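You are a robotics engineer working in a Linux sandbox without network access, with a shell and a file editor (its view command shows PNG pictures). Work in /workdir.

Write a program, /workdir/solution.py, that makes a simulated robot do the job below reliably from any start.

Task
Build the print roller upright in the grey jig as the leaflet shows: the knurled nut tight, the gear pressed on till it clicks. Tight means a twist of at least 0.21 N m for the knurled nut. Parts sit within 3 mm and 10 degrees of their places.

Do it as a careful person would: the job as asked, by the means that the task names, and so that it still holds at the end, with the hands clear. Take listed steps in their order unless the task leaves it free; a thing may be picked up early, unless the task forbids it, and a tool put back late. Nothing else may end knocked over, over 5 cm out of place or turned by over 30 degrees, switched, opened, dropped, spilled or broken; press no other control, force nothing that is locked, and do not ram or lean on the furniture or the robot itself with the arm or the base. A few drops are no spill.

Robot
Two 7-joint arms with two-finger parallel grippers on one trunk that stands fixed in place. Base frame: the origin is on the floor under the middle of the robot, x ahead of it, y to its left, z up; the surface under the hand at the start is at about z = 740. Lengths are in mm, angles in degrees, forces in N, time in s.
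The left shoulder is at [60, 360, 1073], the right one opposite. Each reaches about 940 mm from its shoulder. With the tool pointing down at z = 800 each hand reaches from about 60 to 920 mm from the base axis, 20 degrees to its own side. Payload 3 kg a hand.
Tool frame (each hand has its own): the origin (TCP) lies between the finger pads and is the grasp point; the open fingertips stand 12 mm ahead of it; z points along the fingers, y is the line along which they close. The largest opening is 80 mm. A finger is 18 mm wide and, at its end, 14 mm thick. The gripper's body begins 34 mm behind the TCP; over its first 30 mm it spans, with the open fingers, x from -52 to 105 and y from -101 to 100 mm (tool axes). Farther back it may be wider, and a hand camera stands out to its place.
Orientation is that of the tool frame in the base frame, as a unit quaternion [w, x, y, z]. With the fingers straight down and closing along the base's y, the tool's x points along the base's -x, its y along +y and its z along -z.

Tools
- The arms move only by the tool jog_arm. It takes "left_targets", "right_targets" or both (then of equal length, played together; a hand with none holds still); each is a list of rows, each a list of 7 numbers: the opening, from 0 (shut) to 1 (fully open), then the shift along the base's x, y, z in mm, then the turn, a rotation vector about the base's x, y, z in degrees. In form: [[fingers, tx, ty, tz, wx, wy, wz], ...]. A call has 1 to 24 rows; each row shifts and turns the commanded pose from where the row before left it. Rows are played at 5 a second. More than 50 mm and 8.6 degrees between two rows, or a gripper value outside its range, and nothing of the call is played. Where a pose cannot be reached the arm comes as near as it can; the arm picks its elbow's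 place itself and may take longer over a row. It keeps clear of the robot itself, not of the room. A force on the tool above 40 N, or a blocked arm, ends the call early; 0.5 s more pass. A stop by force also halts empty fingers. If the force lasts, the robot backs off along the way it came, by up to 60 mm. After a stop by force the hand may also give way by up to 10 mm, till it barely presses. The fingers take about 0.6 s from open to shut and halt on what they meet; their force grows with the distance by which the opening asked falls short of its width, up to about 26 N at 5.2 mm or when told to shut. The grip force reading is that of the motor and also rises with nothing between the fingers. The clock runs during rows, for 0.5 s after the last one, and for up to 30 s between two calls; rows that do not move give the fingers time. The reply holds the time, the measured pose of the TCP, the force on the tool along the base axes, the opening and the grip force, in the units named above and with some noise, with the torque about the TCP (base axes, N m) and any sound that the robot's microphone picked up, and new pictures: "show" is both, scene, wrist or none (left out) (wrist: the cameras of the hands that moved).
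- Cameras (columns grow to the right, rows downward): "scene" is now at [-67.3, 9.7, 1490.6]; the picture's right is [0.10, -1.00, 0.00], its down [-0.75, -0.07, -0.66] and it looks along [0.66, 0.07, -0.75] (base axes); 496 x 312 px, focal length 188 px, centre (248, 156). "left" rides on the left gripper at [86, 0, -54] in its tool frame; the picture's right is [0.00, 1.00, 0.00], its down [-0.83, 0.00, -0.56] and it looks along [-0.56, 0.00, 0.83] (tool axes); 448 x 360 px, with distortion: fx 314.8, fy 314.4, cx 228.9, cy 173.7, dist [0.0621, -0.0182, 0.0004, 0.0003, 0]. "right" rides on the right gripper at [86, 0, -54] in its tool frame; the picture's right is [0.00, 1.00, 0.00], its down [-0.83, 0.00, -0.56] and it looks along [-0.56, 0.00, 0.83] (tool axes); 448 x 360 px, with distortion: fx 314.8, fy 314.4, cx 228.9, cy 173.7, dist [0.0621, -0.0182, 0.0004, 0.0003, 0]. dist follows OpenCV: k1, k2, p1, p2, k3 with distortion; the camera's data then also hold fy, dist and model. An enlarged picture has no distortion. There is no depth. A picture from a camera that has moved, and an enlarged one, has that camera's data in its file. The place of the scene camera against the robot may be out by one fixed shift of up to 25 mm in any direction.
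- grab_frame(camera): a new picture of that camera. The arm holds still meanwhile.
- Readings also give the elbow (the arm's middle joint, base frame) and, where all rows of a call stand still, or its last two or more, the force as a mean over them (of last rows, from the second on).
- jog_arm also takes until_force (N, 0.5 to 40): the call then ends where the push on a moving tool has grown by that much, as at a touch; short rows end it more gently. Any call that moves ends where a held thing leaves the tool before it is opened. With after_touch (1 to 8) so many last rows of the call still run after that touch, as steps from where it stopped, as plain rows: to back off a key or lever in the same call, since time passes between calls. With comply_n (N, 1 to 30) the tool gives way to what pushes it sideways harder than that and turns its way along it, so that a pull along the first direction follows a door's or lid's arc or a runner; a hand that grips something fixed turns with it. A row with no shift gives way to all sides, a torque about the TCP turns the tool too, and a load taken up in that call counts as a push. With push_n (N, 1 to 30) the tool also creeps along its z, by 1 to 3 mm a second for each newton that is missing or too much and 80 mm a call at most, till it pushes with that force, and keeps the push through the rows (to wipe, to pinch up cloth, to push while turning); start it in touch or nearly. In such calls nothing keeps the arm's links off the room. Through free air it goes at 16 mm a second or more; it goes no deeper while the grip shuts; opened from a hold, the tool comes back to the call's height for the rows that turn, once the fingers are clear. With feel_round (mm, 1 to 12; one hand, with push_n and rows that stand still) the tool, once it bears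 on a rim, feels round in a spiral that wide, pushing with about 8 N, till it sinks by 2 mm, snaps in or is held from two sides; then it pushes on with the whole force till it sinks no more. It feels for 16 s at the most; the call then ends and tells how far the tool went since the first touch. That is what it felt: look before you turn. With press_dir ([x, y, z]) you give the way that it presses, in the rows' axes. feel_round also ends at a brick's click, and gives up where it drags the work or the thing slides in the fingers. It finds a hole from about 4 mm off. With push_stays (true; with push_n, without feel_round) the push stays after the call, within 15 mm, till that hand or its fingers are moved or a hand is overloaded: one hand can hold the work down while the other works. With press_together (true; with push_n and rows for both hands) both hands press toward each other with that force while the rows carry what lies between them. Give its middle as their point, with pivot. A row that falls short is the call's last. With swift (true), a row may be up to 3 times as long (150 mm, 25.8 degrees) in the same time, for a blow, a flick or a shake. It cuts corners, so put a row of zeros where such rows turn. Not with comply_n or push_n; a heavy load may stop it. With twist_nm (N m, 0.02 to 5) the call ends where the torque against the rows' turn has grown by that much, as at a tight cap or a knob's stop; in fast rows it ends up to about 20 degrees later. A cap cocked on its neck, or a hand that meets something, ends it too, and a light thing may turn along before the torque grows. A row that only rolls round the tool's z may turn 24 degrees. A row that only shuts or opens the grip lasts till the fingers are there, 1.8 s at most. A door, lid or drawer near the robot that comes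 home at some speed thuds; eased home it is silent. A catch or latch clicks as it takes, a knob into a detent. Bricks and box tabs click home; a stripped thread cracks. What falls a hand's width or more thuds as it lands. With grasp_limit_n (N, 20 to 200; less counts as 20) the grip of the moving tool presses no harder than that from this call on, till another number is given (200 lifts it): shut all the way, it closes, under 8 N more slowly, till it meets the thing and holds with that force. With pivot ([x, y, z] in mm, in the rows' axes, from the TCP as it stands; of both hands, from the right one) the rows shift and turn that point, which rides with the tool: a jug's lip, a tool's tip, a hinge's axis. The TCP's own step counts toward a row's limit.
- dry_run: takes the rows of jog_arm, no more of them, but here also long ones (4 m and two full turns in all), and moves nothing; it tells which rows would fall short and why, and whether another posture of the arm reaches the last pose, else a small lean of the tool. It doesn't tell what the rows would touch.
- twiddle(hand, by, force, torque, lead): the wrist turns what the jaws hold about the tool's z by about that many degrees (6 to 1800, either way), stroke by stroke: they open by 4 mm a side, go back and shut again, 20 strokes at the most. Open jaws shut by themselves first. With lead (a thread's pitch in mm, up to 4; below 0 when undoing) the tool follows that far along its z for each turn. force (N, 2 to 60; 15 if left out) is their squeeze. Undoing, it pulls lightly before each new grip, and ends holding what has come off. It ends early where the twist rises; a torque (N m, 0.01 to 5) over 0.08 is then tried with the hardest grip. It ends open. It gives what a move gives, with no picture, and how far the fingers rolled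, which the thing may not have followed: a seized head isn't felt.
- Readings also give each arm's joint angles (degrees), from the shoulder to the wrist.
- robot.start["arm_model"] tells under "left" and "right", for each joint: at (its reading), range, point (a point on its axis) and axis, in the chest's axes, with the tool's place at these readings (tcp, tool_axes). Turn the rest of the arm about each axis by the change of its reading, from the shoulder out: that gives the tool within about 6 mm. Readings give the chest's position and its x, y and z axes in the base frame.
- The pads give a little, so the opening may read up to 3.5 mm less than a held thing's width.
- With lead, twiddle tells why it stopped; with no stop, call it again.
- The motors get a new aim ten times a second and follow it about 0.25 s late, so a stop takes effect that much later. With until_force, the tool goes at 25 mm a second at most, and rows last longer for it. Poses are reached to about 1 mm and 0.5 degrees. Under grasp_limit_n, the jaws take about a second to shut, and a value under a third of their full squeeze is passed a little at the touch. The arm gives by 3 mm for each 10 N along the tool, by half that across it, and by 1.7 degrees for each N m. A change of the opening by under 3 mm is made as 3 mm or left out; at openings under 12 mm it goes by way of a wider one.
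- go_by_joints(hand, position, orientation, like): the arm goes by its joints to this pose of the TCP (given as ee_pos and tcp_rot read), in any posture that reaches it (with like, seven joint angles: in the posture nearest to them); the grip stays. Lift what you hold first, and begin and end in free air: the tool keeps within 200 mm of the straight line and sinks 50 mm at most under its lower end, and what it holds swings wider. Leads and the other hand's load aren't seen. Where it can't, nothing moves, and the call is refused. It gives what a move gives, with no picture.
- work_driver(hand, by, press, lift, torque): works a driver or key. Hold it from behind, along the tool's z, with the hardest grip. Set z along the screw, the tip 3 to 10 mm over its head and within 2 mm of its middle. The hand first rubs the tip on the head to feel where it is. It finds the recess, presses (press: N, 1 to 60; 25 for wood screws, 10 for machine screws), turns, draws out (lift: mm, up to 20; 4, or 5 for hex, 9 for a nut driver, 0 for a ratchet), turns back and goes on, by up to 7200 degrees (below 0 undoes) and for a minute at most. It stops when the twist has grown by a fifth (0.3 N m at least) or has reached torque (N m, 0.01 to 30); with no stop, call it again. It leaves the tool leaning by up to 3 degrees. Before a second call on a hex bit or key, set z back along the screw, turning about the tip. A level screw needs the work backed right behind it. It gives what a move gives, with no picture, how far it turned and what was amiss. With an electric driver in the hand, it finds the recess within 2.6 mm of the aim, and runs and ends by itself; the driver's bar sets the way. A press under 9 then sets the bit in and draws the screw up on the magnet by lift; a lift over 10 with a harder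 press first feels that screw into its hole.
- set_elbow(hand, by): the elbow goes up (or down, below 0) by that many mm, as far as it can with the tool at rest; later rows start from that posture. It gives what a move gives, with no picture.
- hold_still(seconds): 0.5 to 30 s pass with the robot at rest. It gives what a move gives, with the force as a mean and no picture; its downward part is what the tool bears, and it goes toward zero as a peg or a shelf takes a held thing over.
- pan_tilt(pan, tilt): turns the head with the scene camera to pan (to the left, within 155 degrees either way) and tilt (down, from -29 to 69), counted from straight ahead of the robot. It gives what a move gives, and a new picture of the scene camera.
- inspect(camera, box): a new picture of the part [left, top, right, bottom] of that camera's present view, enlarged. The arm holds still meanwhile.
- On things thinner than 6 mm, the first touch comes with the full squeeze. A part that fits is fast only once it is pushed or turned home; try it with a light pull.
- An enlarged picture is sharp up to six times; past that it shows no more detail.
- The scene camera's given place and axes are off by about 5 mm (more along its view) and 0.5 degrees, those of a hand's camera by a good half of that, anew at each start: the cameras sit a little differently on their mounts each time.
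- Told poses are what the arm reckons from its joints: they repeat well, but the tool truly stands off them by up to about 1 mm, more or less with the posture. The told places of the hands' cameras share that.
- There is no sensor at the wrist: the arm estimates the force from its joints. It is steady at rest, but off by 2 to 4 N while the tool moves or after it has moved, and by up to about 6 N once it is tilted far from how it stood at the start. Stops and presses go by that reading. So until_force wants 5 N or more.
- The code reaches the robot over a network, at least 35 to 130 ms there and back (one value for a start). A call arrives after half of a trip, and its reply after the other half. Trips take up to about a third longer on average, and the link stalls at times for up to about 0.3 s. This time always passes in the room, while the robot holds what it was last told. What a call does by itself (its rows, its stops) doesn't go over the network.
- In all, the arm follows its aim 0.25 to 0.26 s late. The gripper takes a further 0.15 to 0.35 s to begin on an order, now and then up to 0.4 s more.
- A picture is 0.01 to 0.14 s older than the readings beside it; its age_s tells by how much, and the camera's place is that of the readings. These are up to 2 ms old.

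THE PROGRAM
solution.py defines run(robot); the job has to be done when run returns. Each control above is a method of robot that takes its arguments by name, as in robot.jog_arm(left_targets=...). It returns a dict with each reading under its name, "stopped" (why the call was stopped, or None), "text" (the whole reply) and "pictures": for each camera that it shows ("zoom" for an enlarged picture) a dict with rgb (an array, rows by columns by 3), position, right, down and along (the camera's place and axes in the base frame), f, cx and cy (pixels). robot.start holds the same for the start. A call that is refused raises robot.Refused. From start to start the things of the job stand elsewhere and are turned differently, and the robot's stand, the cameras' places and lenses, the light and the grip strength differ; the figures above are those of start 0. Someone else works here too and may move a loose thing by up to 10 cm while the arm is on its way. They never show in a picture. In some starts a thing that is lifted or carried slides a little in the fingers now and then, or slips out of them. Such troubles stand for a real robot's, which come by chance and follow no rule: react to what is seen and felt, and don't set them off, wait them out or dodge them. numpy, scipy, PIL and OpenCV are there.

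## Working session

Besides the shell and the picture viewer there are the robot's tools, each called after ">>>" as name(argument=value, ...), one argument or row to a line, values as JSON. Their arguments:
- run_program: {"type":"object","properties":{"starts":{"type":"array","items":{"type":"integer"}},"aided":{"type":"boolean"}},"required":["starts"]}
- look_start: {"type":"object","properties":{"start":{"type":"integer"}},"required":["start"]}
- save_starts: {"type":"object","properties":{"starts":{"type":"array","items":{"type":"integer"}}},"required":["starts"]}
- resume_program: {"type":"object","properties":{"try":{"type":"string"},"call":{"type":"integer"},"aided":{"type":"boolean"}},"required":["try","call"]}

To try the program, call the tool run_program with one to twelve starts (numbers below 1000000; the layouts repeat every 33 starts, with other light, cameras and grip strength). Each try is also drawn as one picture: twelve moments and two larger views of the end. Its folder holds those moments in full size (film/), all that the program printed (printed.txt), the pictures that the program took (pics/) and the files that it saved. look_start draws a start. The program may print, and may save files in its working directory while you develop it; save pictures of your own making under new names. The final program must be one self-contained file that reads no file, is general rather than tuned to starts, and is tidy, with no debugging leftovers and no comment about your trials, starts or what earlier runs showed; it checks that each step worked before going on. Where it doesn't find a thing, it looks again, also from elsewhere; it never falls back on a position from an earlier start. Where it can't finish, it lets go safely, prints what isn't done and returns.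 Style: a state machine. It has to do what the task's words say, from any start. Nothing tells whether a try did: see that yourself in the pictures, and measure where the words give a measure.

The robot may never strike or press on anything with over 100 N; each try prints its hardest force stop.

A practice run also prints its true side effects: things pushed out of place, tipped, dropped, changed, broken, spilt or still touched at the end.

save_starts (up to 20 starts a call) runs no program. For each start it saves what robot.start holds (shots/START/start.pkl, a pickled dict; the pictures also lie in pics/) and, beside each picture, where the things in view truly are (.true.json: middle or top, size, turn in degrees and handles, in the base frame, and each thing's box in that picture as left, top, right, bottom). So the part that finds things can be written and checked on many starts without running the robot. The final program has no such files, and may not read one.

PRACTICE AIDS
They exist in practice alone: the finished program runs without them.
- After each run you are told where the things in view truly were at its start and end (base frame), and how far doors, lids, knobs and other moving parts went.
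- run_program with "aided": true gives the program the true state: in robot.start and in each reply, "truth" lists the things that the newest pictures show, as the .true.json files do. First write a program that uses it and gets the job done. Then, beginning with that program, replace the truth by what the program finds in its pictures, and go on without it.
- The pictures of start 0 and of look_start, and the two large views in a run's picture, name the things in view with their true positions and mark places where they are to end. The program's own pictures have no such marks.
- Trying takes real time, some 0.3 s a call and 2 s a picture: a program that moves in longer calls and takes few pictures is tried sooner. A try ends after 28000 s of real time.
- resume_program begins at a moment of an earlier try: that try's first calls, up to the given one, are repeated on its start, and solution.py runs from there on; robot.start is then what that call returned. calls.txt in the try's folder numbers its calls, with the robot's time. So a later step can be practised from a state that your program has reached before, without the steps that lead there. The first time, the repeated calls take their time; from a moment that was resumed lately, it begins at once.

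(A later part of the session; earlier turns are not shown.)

View /workdir/dev/b.png

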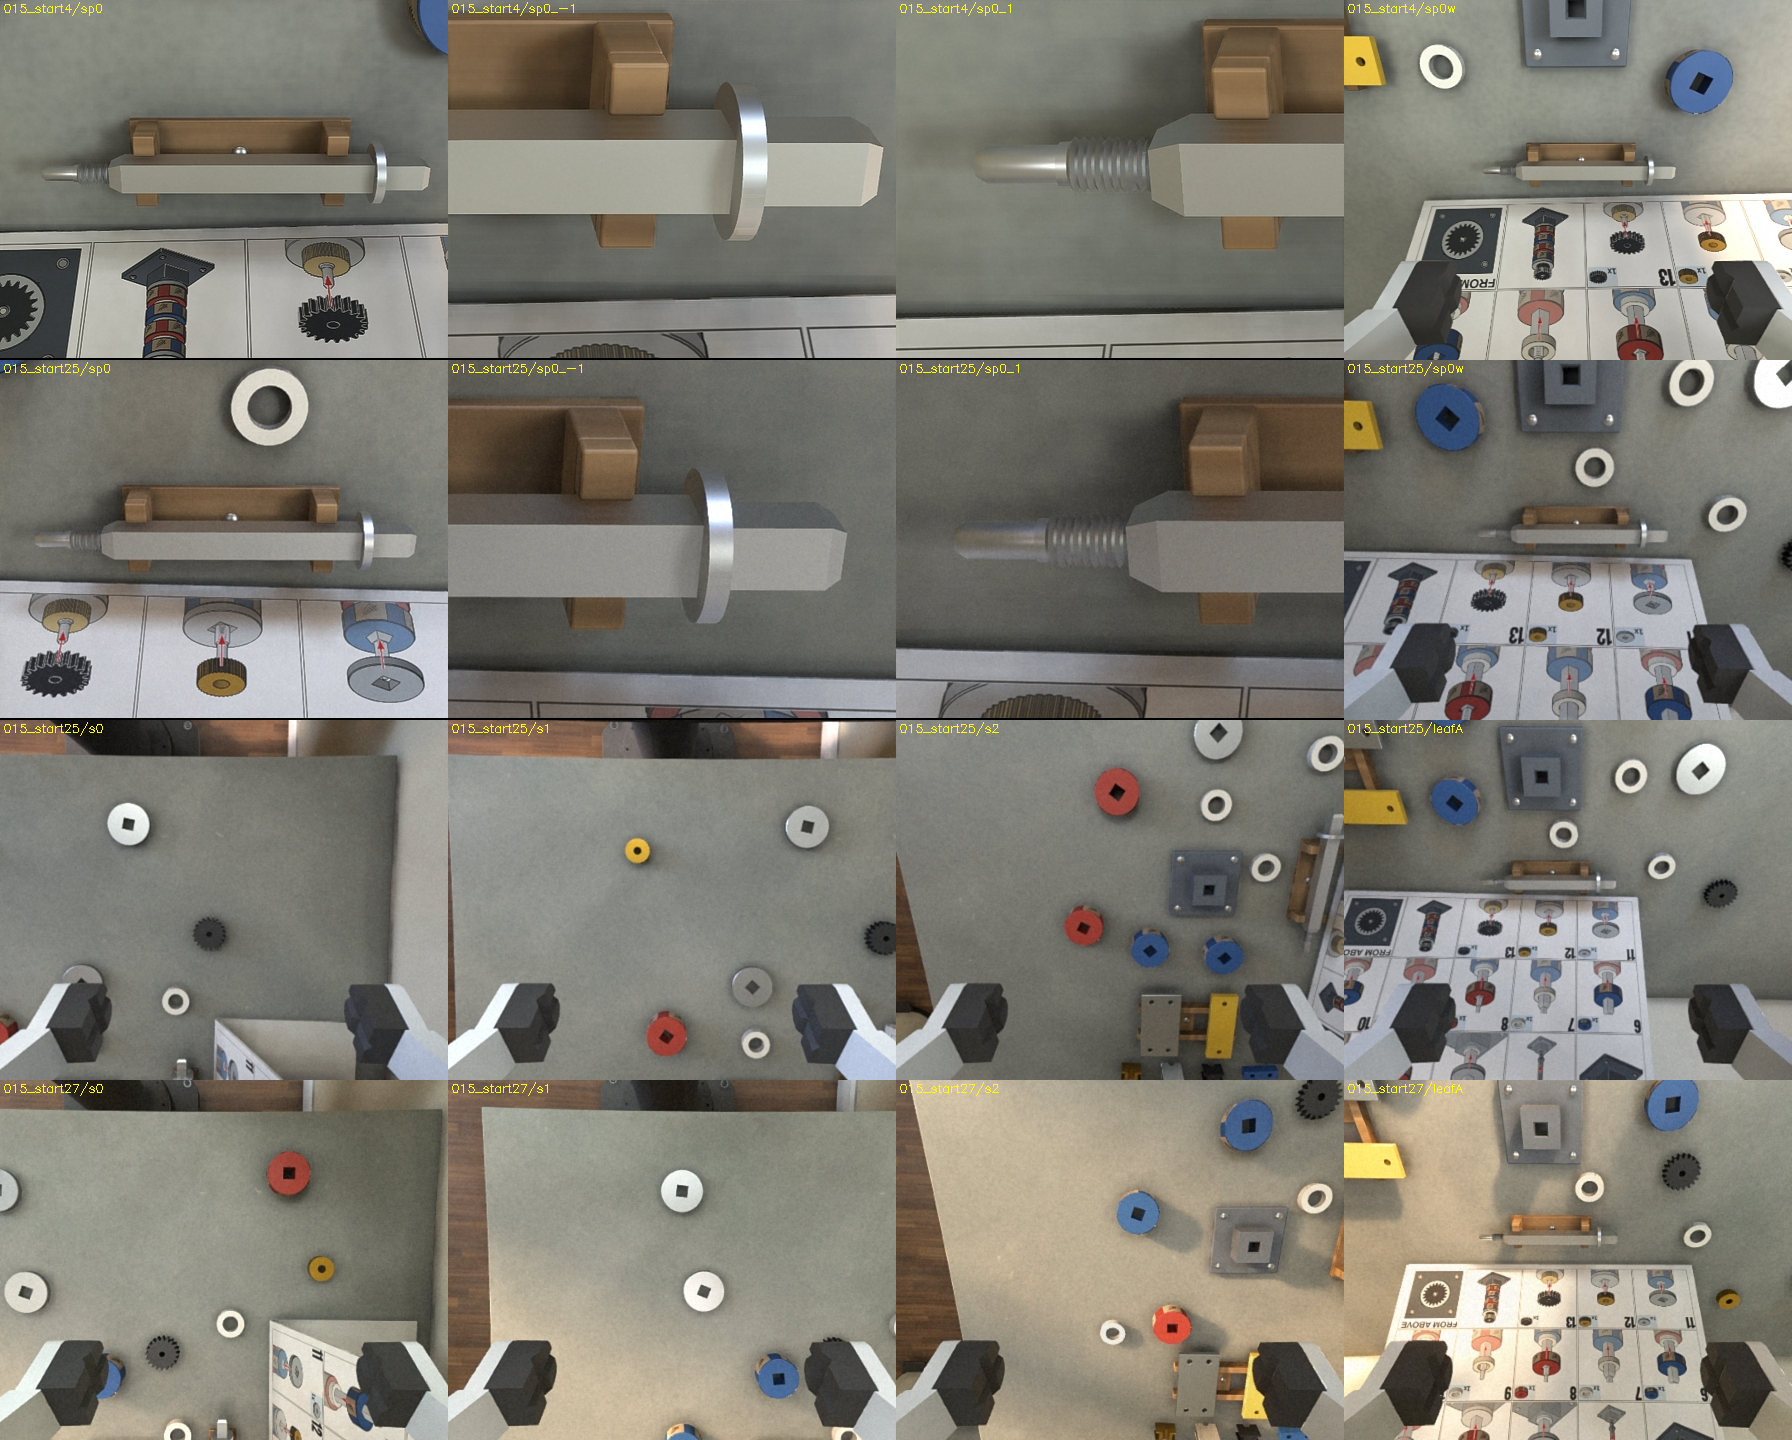

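```bash
cd /workdir && ls && ls src dev && cat src/*.py
```

```text
dev
pics
runs
shots
solution.py
src
start0
dev:
a.png
b.png
cal1.py
cal2.py
cal3.py
cal4.py
cal5.py
cal6.py
cal7.py
dv.py
fit0.py
kin.py
leaf0.png
lib0.py
lib1.py
m0.npy
m0.png
m1.png
m2.png
mont.py
mounts.pkl
reach.py
shifts.pkl
stitch.py
t1.py
t2.py
tab.py

src:
a_base.py
b_view.py
c_find.py
import itertools
from dataclasses import dataclass

import cv2
import numpy as np
from scipy.optimize import least_squares
from scipy.spatial.transform import Rotation

TABLE = 740.0
X, Y, Z = np.eye(3)


# ---------------------------------------------------------------- geometry

def turn(axis, degrees=1.0):
    """Rotation matrix for the rotation vector axis * degrees."""
    return Rotation.from_rotvec(np.multiply(axis, degrees), degrees=True).as_matrix()


def turn_of(matrix):
    """Rotation vector of a rotation matrix, in degrees."""
    return Rotation.from_matrix(matrix).as_rotvec(degrees=True)


def unit(vectors):
    return vectors / np.maximum(np.linalg.norm(vectors, axis=-1, keepdims=True), 1e-9)


def wrap(degrees, period=360.0):
    return (degrees + period / 2) % period - period / 2


def heading(vector):
    return np.degrees(np.arctan2(vector[1], vector[0]))


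def pose(place=(0, 0, 0), axes=np.eye(3)):
    """A 4 x 4 frame."""
    frame = np.eye(4)
    frame[:3, :3], frame[:3, 3] = axes, place
    return frame


def shifted(frame, by):
    return pose(by) @ frame


def apply(frame, points):
    return points @ frame[:3, :3].T + frame[:3, 3]


inverse = np.linalg.inv


# ---------------------------------------------------------------- outlines and their fit to pictures
# An outline is an array (n, 2, 3) of short edge pieces: a point, and a second one just along the edge.

def line(start, end, count=10):
    start, end = np.array(start, float), np.array(end, float)
    points = start + np.linspace(0.12, 0.88, count)[:, None] * (end - start)
    return np.stack([points, points + 0.1 * unit(end - start)], axis=1)


def polygon(corners, count=10):
    return np.concatenate([line(a, b, count) for a, b in zip(corners, np.roll(corners, -1, axis=0))])


def square(side, height=0.0, count=8):
    return polygon([(x * side / 2, y * side / 2, height) for x, y in ((1, -1), (1, 1), (-1, 1), (-1, -1))], count)


def circle(diameter, height=0.0, count=48):
    angles = np.linspace(0, 2 * np.pi, count, endpoint=False)[:, None] + [0, 0.002]
    return np.stack([diameter / 2 * np.cos(angles), diameter / 2 * np.sin(angles), 0 * angles + height], axis=-1)


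class View:
    """A picture and the frame of its camera (x to the right, y down, z along the view)."""

    def __init__(self, picture, camera):
        self.image = cv2.GaussianBlur(np.asarray(picture["rgb"], np.float32), (0, 0), 0.8)
        self.size = np.array(self.image.shape[1::-1])
        self.axes, self.place = camera[:3, :3].T, camera[:3, 3]
        self.focal = np.array([picture["f"], picture.get("fy") or picture["f"]])
        self.centre = np.array([picture["cx"], picture["cy"]]) - 0.5
        self.radial = np.zeros(2) if picture.get("dist") is None else picture["dist"][:2]

    def depth(self, points):
        return np.maximum((points - self.place) @ self.axes[2], 1.0)

    def project(self, points):
        flat = (points - self.place) @ self.axes[:2].T / self.depth(points)[..., None]
        spread = np.minimum((flat ** 2).sum(-1, keepdims=True), 1.5)
        return flat * (1 + self.radial[0] * spread + self.radial[1] * spread ** 2) * self.focal + self.centre

    def shows(self, points):
        pixels = self.project(points)
        return ((pixels > 2) & (pixels < self.size - 3)).all(-1)

    def sample(self, pixels):
        grid = pixels.astype(np.float32).reshape(len(pixels), -1, 2)
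        colours = cv2.remap(self.image, grid, None, cv2.INTER_CUBIC, borderMode=cv2.BORDER_REPLICATE)
        return colours.reshape(*pixels.shape[:-1], 3).clip(0)

    def colour(self, points):
        return np.median(self.sample(self.project(points)), axis=0)

    def at_height(self, point, height):
        """Where the line of sight through a point has the given height."""
        return self.place + (point - self.place) * (height - self.place[2]) / (point[2] - self.place[2])

    def crossings(self, outline):
        """Pixels of an outline, the directions across it (to its right) and the pixels per mm there."""
        pixels = self.project(outline)
        along = unit(pixels[..., 1, :] - pixels[..., 0, :])
        return pixels[..., 0, :], along[..., ::-1] * [-1, 1], self.focal[0] / self.depth(outline[..., 0, :])

    def contrast(self, outline, gap, sign=0):
        """How clearly (up to 1) the colour changes over `gap` mm to each side of an outline's pieces."""
        pixels, across, scale = self.crossings(outline)
        step = across * (gap * scale)[..., None]
        left, right = self.sample(pixels - step), self.sample(pixels + step)
        return np.tanh(6 * colour_step(right - left, sign) / (40 + (left + right).mean(-1)))

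    def nearest_edges(self, outline, reach, sign):
        """For each piece the best edge within `reach` mm: its pixel, its normal per mm, and a weight."""
        pixels, across, scale = self.crossings(outline)
        reach = max(reach * np.median(scale), 2.0)
        offsets = np.arange(-np.ceil(reach) - 1, np.ceil(reach) + 1.1, 0.5)
        rays = pixels[:, None] + across[:, None] * offsets[:, None]
        profile = sum(self.sample(rays + side * across[:, None, ::-1] * [1, -1]) for side in (-1.5, 0, 1.5)) / 3
        slope = colour_step(profile[:, 2:] - profile[:, :-2], sign).clip(0)
        before, here, after, offsets = slope[:, :-2], slope[:, 1:-1], slope[:, 2:], offsets[2:-2]
        merit = (here >= before) * (here >= after) * np.sqrt(here) * np.exp(-(offsets / reach) ** 2)
        best = np.arange(len(pixels)), merit.argmax(1)
        bend = (before - 2 * here + after)[best] - 1e-6
        offset = offsets[best[1]] + 0.25 * ((before - after)[best] / bend).clip(-1, 1)
        weight = (here[best] / 5).clip(0, 1) * (merit[best] > 0) * self.shows(outline[:, 0])
        return pixels + across * offset[:, None], across / scale[:, None], weight


def colour_step(change, sign):
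    """Size of a change in colour; with a sign, only the change in brightness in that sense."""
    return sign * change.mean(-1) if sign else np.sqrt((change ** 2).mean(-1))


def fit(views, shape, guess, spread, reaches=(3, 2, 1.2, 0.7, 0.5), sign=0):
    """Tunes the numbers of shape(numbers, view), an outline, until it lies on edges in the views.

    Returns the numbers and, for each piece of the outline, whether it lies on an edge (nan out of view)."""
    numbers = guess = np.array(guess, float)
    for reach in reaches:
        edges = [view.nearest_edges(shape(numbers, view), reach, sign) for view in views]
        weights = np.concatenate([weight for _, _, weight in edges])

        def misses(trial):
            return np.concatenate([((view.project(shape(trial, view)[:, 0]) - pixels) * normals).sum(1)
                                   for view, (pixels, normals, _) in zip(views, edges)])

        numbers = least_squares(lambda trial: np.r_[misses(trial) * weights * 5 / reach, (trial - guess) / spread],
                                numbers, loss="cauchy", max_nfev=12).x
    points = [shape(numbers, view)[:, 0] for view in views]
    pixel = np.concatenate([view.depth(some) / view.focal[0] for view, some in zip(views, points)])
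    shown = np.concatenate([view.shows(some) for view, some in zip(views, points)])
    return numbers, np.where(shown, (abs(misses(numbers)) < 0.25 + 0.5 * pixel) & (weights > 0.3), np.nan)


def share(on_edge):
    """The share of the pieces in view that lie on an edge; 0 where few are in view."""
    shown = ~np.isnan(on_edge)
    return on_edge[shown].mean() if shown.mean() > 0.4 else 0.0


def grid(*axes):
    return np.stack(np.meshgrid(*axes, indexing="ij"), axis=-1).reshape(-1, len(axes))


# ---------------------------------------------------------------- what is seen

CAMERA_MOUNT = pose((86, 0, -54), turn(Y, -34.2) @ turn(Z, 90))


def true_mount(picture):
    """Where a hand camera really sits on its tool, from the seams of the open fingers' pads in its picture."""
    view = View(picture, CAMERA_MOUNT)
    seam = np.concatenate([line((8.8, 49.4, -5.6), (8.8, 49.4, 10)), line((-8.8, 48.1, -5.6), (8.8, 48.1, -5.6))])
    seams = np.concatenate([seam, seam[:, ::-1] * [1, -1, 1]])
    shifts = grid(np.arange(-7, 7.1), np.arange(-7, 7.1), np.arange(-10, 10.1, 2)) @ view.axes
    score = view.contrast(seams - shifts[:, None, None], 1.0, sign=1).mean(1)
    shift, on_edge = fit([view], lambda by, _: seams - by, shifts[score.argmax()], 5, (1.5, 1, 0.5), sign=1)
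    return shifted(CAMERA_MOUNT, shift) if share(on_edge) > 0.6 else None
```

```bash
cd /workdir && cat dev/dv.py dev/kin.py dev/lib1.py dev/tab.py solution.py
```

```text
import glob,pickle,json,sys,os,time
for f in sorted(glob.glob('/workdir/src/*.py')): exec(compile(open(f).read(),f,'exec'),globals())
np.set_printoptions(precision=2,suppress=True,linewidth=200)
def load(run):
    idx,T=pickle.load(open(f'/workdir/runs/{run}/idx.pkl','rb'))
    for k,d in idx.items():
        d['rgb']=cv2.imread(f'/workdir/runs/{run}/{k}.png')[:,:,::-1].copy(); d['tool']=pose(*d['tcp'])
    return idx,T
def draw(v,M,k=1,col=(0,255,0),im=None):
    if im is None: im=cv2.resize(v.image[:,:,::-1].astype(np.uint8),None,fx=k,fy=k,interpolation=cv2.INTER_CUBIC)
    for u in v.project(M[:,0]):
        if np.abs(u).max()<5000: cv2.circle(im,tuple(int(round(((a+.5)*k-.5)*16)) for a in u),16,col,-1,cv2.LINE_AA,4)
    return im
def tile(ims,c,out='/workdir/dev/a.png'):
    H=max(i.shape[0] for i in ims);W=max(i.shape[1] for i in ims)
    ims=[np.pad(i,((0,H-i.shape[0]),(0,W-i.shape[1]),(0,0))) for i in ims]
    while len(ims)%c: ims.append(ims[0]*0)
    cv2.imwrite(out,np.vstack([np.hstack(ims[i:i+c]) for i in range(0,len(ims),c)]))
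def q2m(q): return Rotation.from_quat([q[1],q[2],q[3],q[0]]).as_matrix()
R15=['014_start0','014_start19']+[f'015_start{s}' for s in (1,2,4,5,6,8,11,13,16,25,27,31)]
R25=[f'025_start{s}' for s in (33,36,40,42,43,45)]
import numpy as np,pickle
from scipy.spatial.transform import Rotation as Rot
from scipy.optimize import least_squares
from lib0 import *
AM=pickle.load(open('/workdir/shots/0/start.pkl','rb'))['arm_model']
C=np.array([0,0,1073.])
def fk(h,q,full=False):
    m=AM[h]; R=np.eye(3); t=np.zeros(3); P=[];A=[]
    for i in range(7):
        a=np.array(m['axis'][i]);a/=np.linalg.norm(a);p=np.array(m['point'][i])
        P.append(R@p+t+C);A.append(R@a)
        Ri=Rot.from_rotvec(a*np.radians(q[i]-m['at'][i])).as_matrix()
        t=R@(p-Ri@p)+t; R=R@Ri
    tcp=R@np.array(m['tcp'])+t+C; T=R@np.array(m['tool_axes']).T
    return (tcp,T,np.array(P),np.array(A)) if full else (tcp,T)
def ik(h,p,R,q0):
    rg=np.array(AM[h]['range'])
    q=np.array(q0,float)
    for it in range(150):
        tcp,T,P,A=fk(h,q,True)
        e=np.r_[(p-tcp)/300,Rot.from_matrix(R@T.T).as_rotvec()]
        if np.linalg.norm(e)<1e-3: return q,0
        J=np.vstack([np.cross(A,tcp-P).T/300,A.T])
        free=np.ones(7,bool)
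        for k in range(3):
            Jf=J*free
            dq=np.degrees(Jf.T@np.linalg.solve(Jf@Jf.T+0.003*np.eye(6),e))
            bad=((q<=rg[:,0])&(dq<0))|((q>=rg[:,1])&(dq>0))
            if not bad.any():break
            free&=~bad
        dq*=min(1,15/np.abs(dq).max())
        q=np.clip(q+dq,rg[:,0],rg[:,1])
    return q,np.linalg.norm(e)
import numpy as np, cv2, pickle
from scipy.spatial.transform import Rotation as Rot
np.set_printoptions(precision=2,suppress=True,linewidth=200)
DOWN = np.diag([-1.,1.,-1.])
def rz(a): return Rot.from_euler('z',a,degrees=True).as_matrix()
def rx(a): return Rot.from_euler('x',a,degrees=True).as_matrix()
def ry(a): return Rot.from_euler('y',a,degrees=True).as_matrix()
def q2m(q): return Rot.from_quat([q[1],q[2],q[3],q[0]]).as_matrix()
CAMP=np.array([86.,0,-54]); CAMA=np.array([-0.5604,0,0.8282])
def view_pose(X,R,dist): return np.array(X,float)-R@CAMA*dist-R@CAMP
def proj(p,X):
    d=np.array(X,float)-p['position']; z=d@p['along']
    return np.stack([p['cx']+p['f']*(d@p['right'])/z,p['cy']+p['f']*(d@p['down'])/z],-1)
KNOWN=('ee_pos','tcp_rot','contact_force','wrist_torque','width','grasp_force','joint angles','elbow')
class H:
    def __init__(s,robot,grip=1.0):
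        s.r=robot; s.last=robot.start; s.grip={'left':grip,'right':1.0}
        if 'left_ee_pos' not in s.last: s.last=robot.hold_still(seconds=0.5)
    def pose(s,h='left'): return np.array(s.last[h+'_ee_pos']), q2m(s.last[h+'_tcp_rot'])
    def show(s,tag,h='left'):
        l=s.last
        ex={k:v for k,v in l.items() if k.split('_',1)[-1] not in KNOWN and k not in('text','pictures','truth','time_s','chest position','chest axes','head pan, tilt') and v is not None and 'joints allow' not in k and 'stopped in' not in k and 'right_mean' not in k}
        print(f"{l['time_s']:6.1f} {tag}: p{l[h+'_ee_pos']} q{[int(a) for a in l[h+'_joint angles']]} F{l[h+'_contact_force']} T{l[h+'_wrist_torque']} w{l[h+'_width']} g{l[h+'_grasp_force']}",ex or '')
    def jog(s,rows,h='left',tag='jog',**k):
        for i in range(0,len(rows),24):
            s.last=s.r.jog_arm(**{h+'_targets':[[float(a) for a in r] for r in rows[i:i+24]]},**k)
            if s.last['stopped']: break
        s.show(tag,h); return s.last
    def rel(s,d,w=(0,0,0),h='left',step=45,ang=8,tag=None,**k):
        d=np.array(d,float);w=np.array(w,float)
        n=int(max(1,np.ceil(np.linalg.norm(d)/step),np.ceil(np.linalg.norm(w)/ang)))
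        return s.jog([[s.grip[h],*d/n,*w/n]]*n,h,tag or f'rel {d} {w}',**k)
    def move(s,p,R,h='left',**k):
        p0,R0=s.pose(h)
        r=s.rel(np.array(p,float)-p0,Rot.from_matrix(R@R0.T).as_rotvec(degrees=True),h,tag=f'move {np.round(p,1)}',**k)
        e=Rot.from_matrix(R@s.pose(h)[1].T).as_rotvec(degrees=True)
        if np.linalg.norm(e)>0.7: print('    rot err',e)
        return r
    def fingers(s,w,h='left',**k):
        s.grip[h]=w/80; return s.jog([[w/80,0,0,0,0,0,0]]*3,h,f'fingers {w}',**k)
    def still(s,t=0.6,h='left'):
        s.last=s.r.hold_still(seconds=t); s.show('still',h)
    def zoom(s,box,name,cam='left'):
        r=s.r.inspect(camera=cam,box=[int(b) for b in box]); p=r['pictures']['zoom']
        s.save(p,name,r); return r
    def shot(s,name,cam='left'):
        r=s.r.grab_frame(camera=cam); p=r['pictures'][cam]; s.save(p,name,r); return r
    def save(s,p,name,r):
        p['truth']=r.get('truth'); p['last']={k:v for k,v in s.last.items() if k not in('pictures','arm_model')}
        cv2.imwrite(name+'.png',np.ascontiguousarray(p['rgb'][:,:,::-1])); pickle.dump(p,open(name+'.pkl','wb'))
    def zoom_at(s,X,half,name,cam='left'):
        if cam=='scene': c=s.r.grab_frame(camera='scene')['pictures']['scene']; W,Hh=496,312
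        else:
            p0,R=s.pose(cam); W,Hh=448,360
            c=dict(position=p0+R@CAMP,along=R@CAMA,right=R[:,1],down=R@np.array([-0.8282,0,-0.5604]),f=314.8,cx=228.9,cy=173.7)
        u=proj(c,X); z=(np.array(X)-c['position'])@c['along']; w=max(half*c['f']/z,26)
        return s.zoom([max(0,u[0]-w*1.244),max(0,u[1]-w),min(W,u[0]+w*1.244),min(Hh,u[1]+w)],name,cam)
def tell(r,*names):
    for t in r.get('truth') or []:
        if any(n in t['name'] for n in names): print('    truth',{k:v for k,v in t.items() if k not in('box','size')})
import json,pickle,numpy as np,cv2
ims=[]
for s in range(33):
    d=pickle.load(open(f'shots/{s}/start.pkl','rb'))
    th={}
    for c in ['scene','left','right']:
        for t in json.load(open(f'shots/{s}/pics/000_{c}.true.json'))['things']:
            th[(t['name'],tuple(t['centre']))]=t
    print(s,'L',d['left_ee_pos'],'R',d['right_ee_pos'],d['head pan, tilt'],d['chest position'], 'f',d['pictures']['scene']['f'],d['pictures']['left']['f'],d['pictures']['right']['f'])
    print('   ',' '.join(f"{t['name'].split()[0][:4]}{int(t['centre'][0])},{int(t['centre'][1])}" + (f"(y{t['yaw']:.0f},t{t['tilt']},{t['size']},{t['foot_top_z']})" if t['name'] in('leaflet','square spindle') else '') for k,t in sorted(th.items())))
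    ims.append(d['pictures']['scene']['rgb'])
for k in range(3):
    x=ims[k*12:k*12+12]
    while len(x)<12:x.append(np.zeros_like(x[0]))
    cv2.imwrite(f'dev/m{k}.png',np.vstack([np.hstack(x[i*3:i*3+3]) for i in range(4)])[:,:,::-1])
import numpy as np, cv2, pickle
from scipy.spatial.transform import Rotation as Rot
np.set_printoptions(precision=2,suppress=True,linewidth=200)
DOWN = np.diag([-1.,1.,-1.])
def rz(a): return Rot.from_euler('z',a,degrees=True).as_matrix()
def rx(a): return Rot.from_euler('x',a,degrees=True).as_matrix()
def ry(a): return Rot.from_euler('y',a,degrees=True).as_matrix()
def q2m(q): return Rot.from_quat([q[1],q[2],q[3],q[0]]).as_matrix()
CAMP=np.array([86.,0,-54]); CAMA=np.array([-0.5604,0,0.8282])
def view_pose(X,R,dist): return np.array(X,float)-R@CAMA*dist-R@CAMP
def proj(p,X):
    d=np.array(X,float)-p['position']; z=d@p['along']
    return np.stack([p['cx']+p['f']*(d@p['right'])/z,p['cy']+p['f']*(d@p['down'])/z],-1)
KNOWN=('ee_pos','tcp_rot','contact_force','wrist_torque','width','grasp_force','joint angles','elbow')
class H:
    def __init__(s,robot,grip=1.0):
        s.r=robot; s.last=robot.start; s.grip={'left':grip,'right':1.0}
        if 'left_ee_pos' not in s.last: s.last=robot.hold_still(seconds=0.5)
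    def pose(s,h='left'): return np.array(s.last[h+'_ee_pos']), q2m(s.last[h+'_tcp_rot'])
    def show(s,tag,h='left'):
        l=s.last
        ex={k:v for k,v in l.items() if k.split('_',1)[-1] not in KNOWN and k not in('text','pictures','truth','time_s','chest position','chest axes','head pan, tilt') and v is not None and 'joints allow' not in k and 'stopped in' not in k and 'right_mean' not in k}
        print(f"{l['time_s']:6.1f} {tag}: p{l[h+'_ee_pos']} q{[int(a) for a in l[h+'_joint angles']]} F{l[h+'_contact_force']} T{l[h+'_wrist_torque']} w{l[h+'_width']} g{l[h+'_grasp_force']}",ex or '')
    def jog(s,rows,h='left',tag='jog',**k):
        for i in range(0,len(rows),24):
            s.last=s.r.jog_arm(**{h+'_targets':[[float(a) for a in r] for r in rows[i:i+24]]},**k)
            if s.last['stopped']: break
        s.show(tag,h); return s.last
    def rel(s,d,w=(0,0,0),h='left',step=45,ang=8,tag=None,**k):
        d=np.array(d,float);w=np.array(w,float)
        n=int(max(1,np.ceil(np.linalg.norm(d)/step),np.ceil(np.linalg.norm(w)/ang)))
        return s.jog([[s.grip[h],*d/n,*w/n]]*n,h,tag or f'rel {d} {w}',**k)
    def move(s,p,R,h='left',**k):
        p0,R0=s.pose(h)
        r=s.rel(np.array(p,float)-p0,Rot.from_matrix(R@R0.T).as_rotvec(degrees=True),h,tag=f'move {np.round(p,1)}',**k)
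        e=Rot.from_matrix(R@s.pose(h)[1].T).as_rotvec(degrees=True)
        if np.linalg.norm(e)>0.7: print('    rot err',e)
        return r
    def fingers(s,w,h='left',**k):
        s.grip[h]=w/80; return s.jog([[w/80,0,0,0,0,0,0]]*3,h,f'fingers {w}',**k)
    def still(s,t=0.6,h='left'):
        s.last=s.r.hold_still(seconds=t); s.show('still',h)
    def zoom(s,box,name,cam='left'):
        r=s.r.inspect(camera=cam,box=[int(b) for b in box]); p=r['pictures']['zoom']
        s.save(p,name,r); return r
    def shot(s,name,cam='left'):
        r=s.r.grab_frame(camera=cam); p=r['pictures'][cam]; s.save(p,name,r); return r
    def save(s,p,name,r):
        p['truth']=r.get('truth'); p['last']={k:v for k,v in s.last.items() if k not in('pictures','arm_model')}
        cv2.imwrite(name+'.png',np.ascontiguousarray(p['rgb'][:,:,::-1])); pickle.dump(p,open(name+'.pkl','wb'))
    def zoom_at(s,X,half,name,cam='left'):
        if cam=='scene': c=s.r.grab_frame(camera='scene')['pictures']['scene']; W,Hh=496,312
        else:
            p0,R=s.pose(cam); W,Hh=448,360
            c=dict(position=p0+R@CAMP,along=R@CAMA,right=R[:,1],down=R@np.array([-0.8282,0,-0.5604]),f=314.8,cx=228.9,cy=173.7)
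        u=proj(c,X); z=(np.array(X)-c['position'])@c['along']; w=max(half*c['f']/z,26)
        return s.zoom([max(0,u[0]-w*1.244),max(0,u[1]-w),min(W,u[0]+w*1.244),min(Hh,u[1]+w)],name,cam)
def tell(r,*names):
    for t in r.get('truth') or []:
        if any(n in t['name'] for n in names): print('    truth',{k:v for k,v in t.items() if k not in('box','size')})
def lean(az,th): return rz(az)@ry(-th)@rz(180)@DOWN
def quat(R): q=Rot.from_matrix(R).as_quat(); return [float(q[3]),*map(float,q[:3])]
def run(robot):
    h=H(robot,1); T={}; idx={}
    def save(p,name,r):
        for t in r.get('truth') or []: T[(t['name'],tuple(t['centre']))]=t
        cv2.imwrite(name+'.png',np.ascontiguousarray(p['rgb'][:,:,::-1])); d={k:v for k,v in p.items() if k!='rgb'}
        d['truth']=r.get('truth'); d['tcp']=h.pose(); d['rtcp']=h.pose('right'); d['w']=h.last['left_width']; idx[name]=d
    h.save=save; h.show=lambda *a,**k: (h.last['stopped'] or 'reach' in h.last['text']) and print(a,h.last['stopped'],[l for l in h.last['text'].split('\n') if 'reach' in l])
    for t in robot.start['truth']: T[(t['name'],tuple(t['centre']))]=t
    h.still(); h.zoom([0,248,140,360],'rfl','right'); h.zoom([308,248,448,360],'rfr','right')
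    h.move([450,-450,1100],DOWN,'right')
    h.move([*h.pose()[0][:2],1080],DOWN)
    h.move([660,200,1070],lean(180,15)); h.still(); h.shot('s')
    h.zoom([0,248,140,360],'fl'); h.zoom([308,248,448,360],'fr')
    h.fingers(40); h.still(); h.zoom([80,248,220,360],'gl'); h.zoom([238,248,378,360],'gr')
    h.fingers(0); h.still(); h.zoom([160,248,300,360],'c'); print('grip',h.last['left_grasp_force']); h.fingers(80)
    S=np.array([k[1] for k in T if 'spindle' in k[0]][-1]); J=S+[2,-135,1]
    def look(X,R,d,name,half):
        h.move(view_pose(X,R,d),R); h.still(0.7); h.zoom_at(X,half,name)
    look(J,lean(270,10),260,'j0',55)
    look(J,lean(230,35),170,'j1',50)
    look(J,lean(180,0),170,'j2',50)
    look(J,lean(90,0),160,'j3',50)
    look(J,lean(90,30),160,'j4',50)
    look(J,lean(20,35),160,'j5',50)
    look(J,lean(40,25),300,'j6',55)
    look(J,lean(90,-15),220,'j7',55)
    pickle.dump((idx,T),open('idx.pkl','wb'))
```

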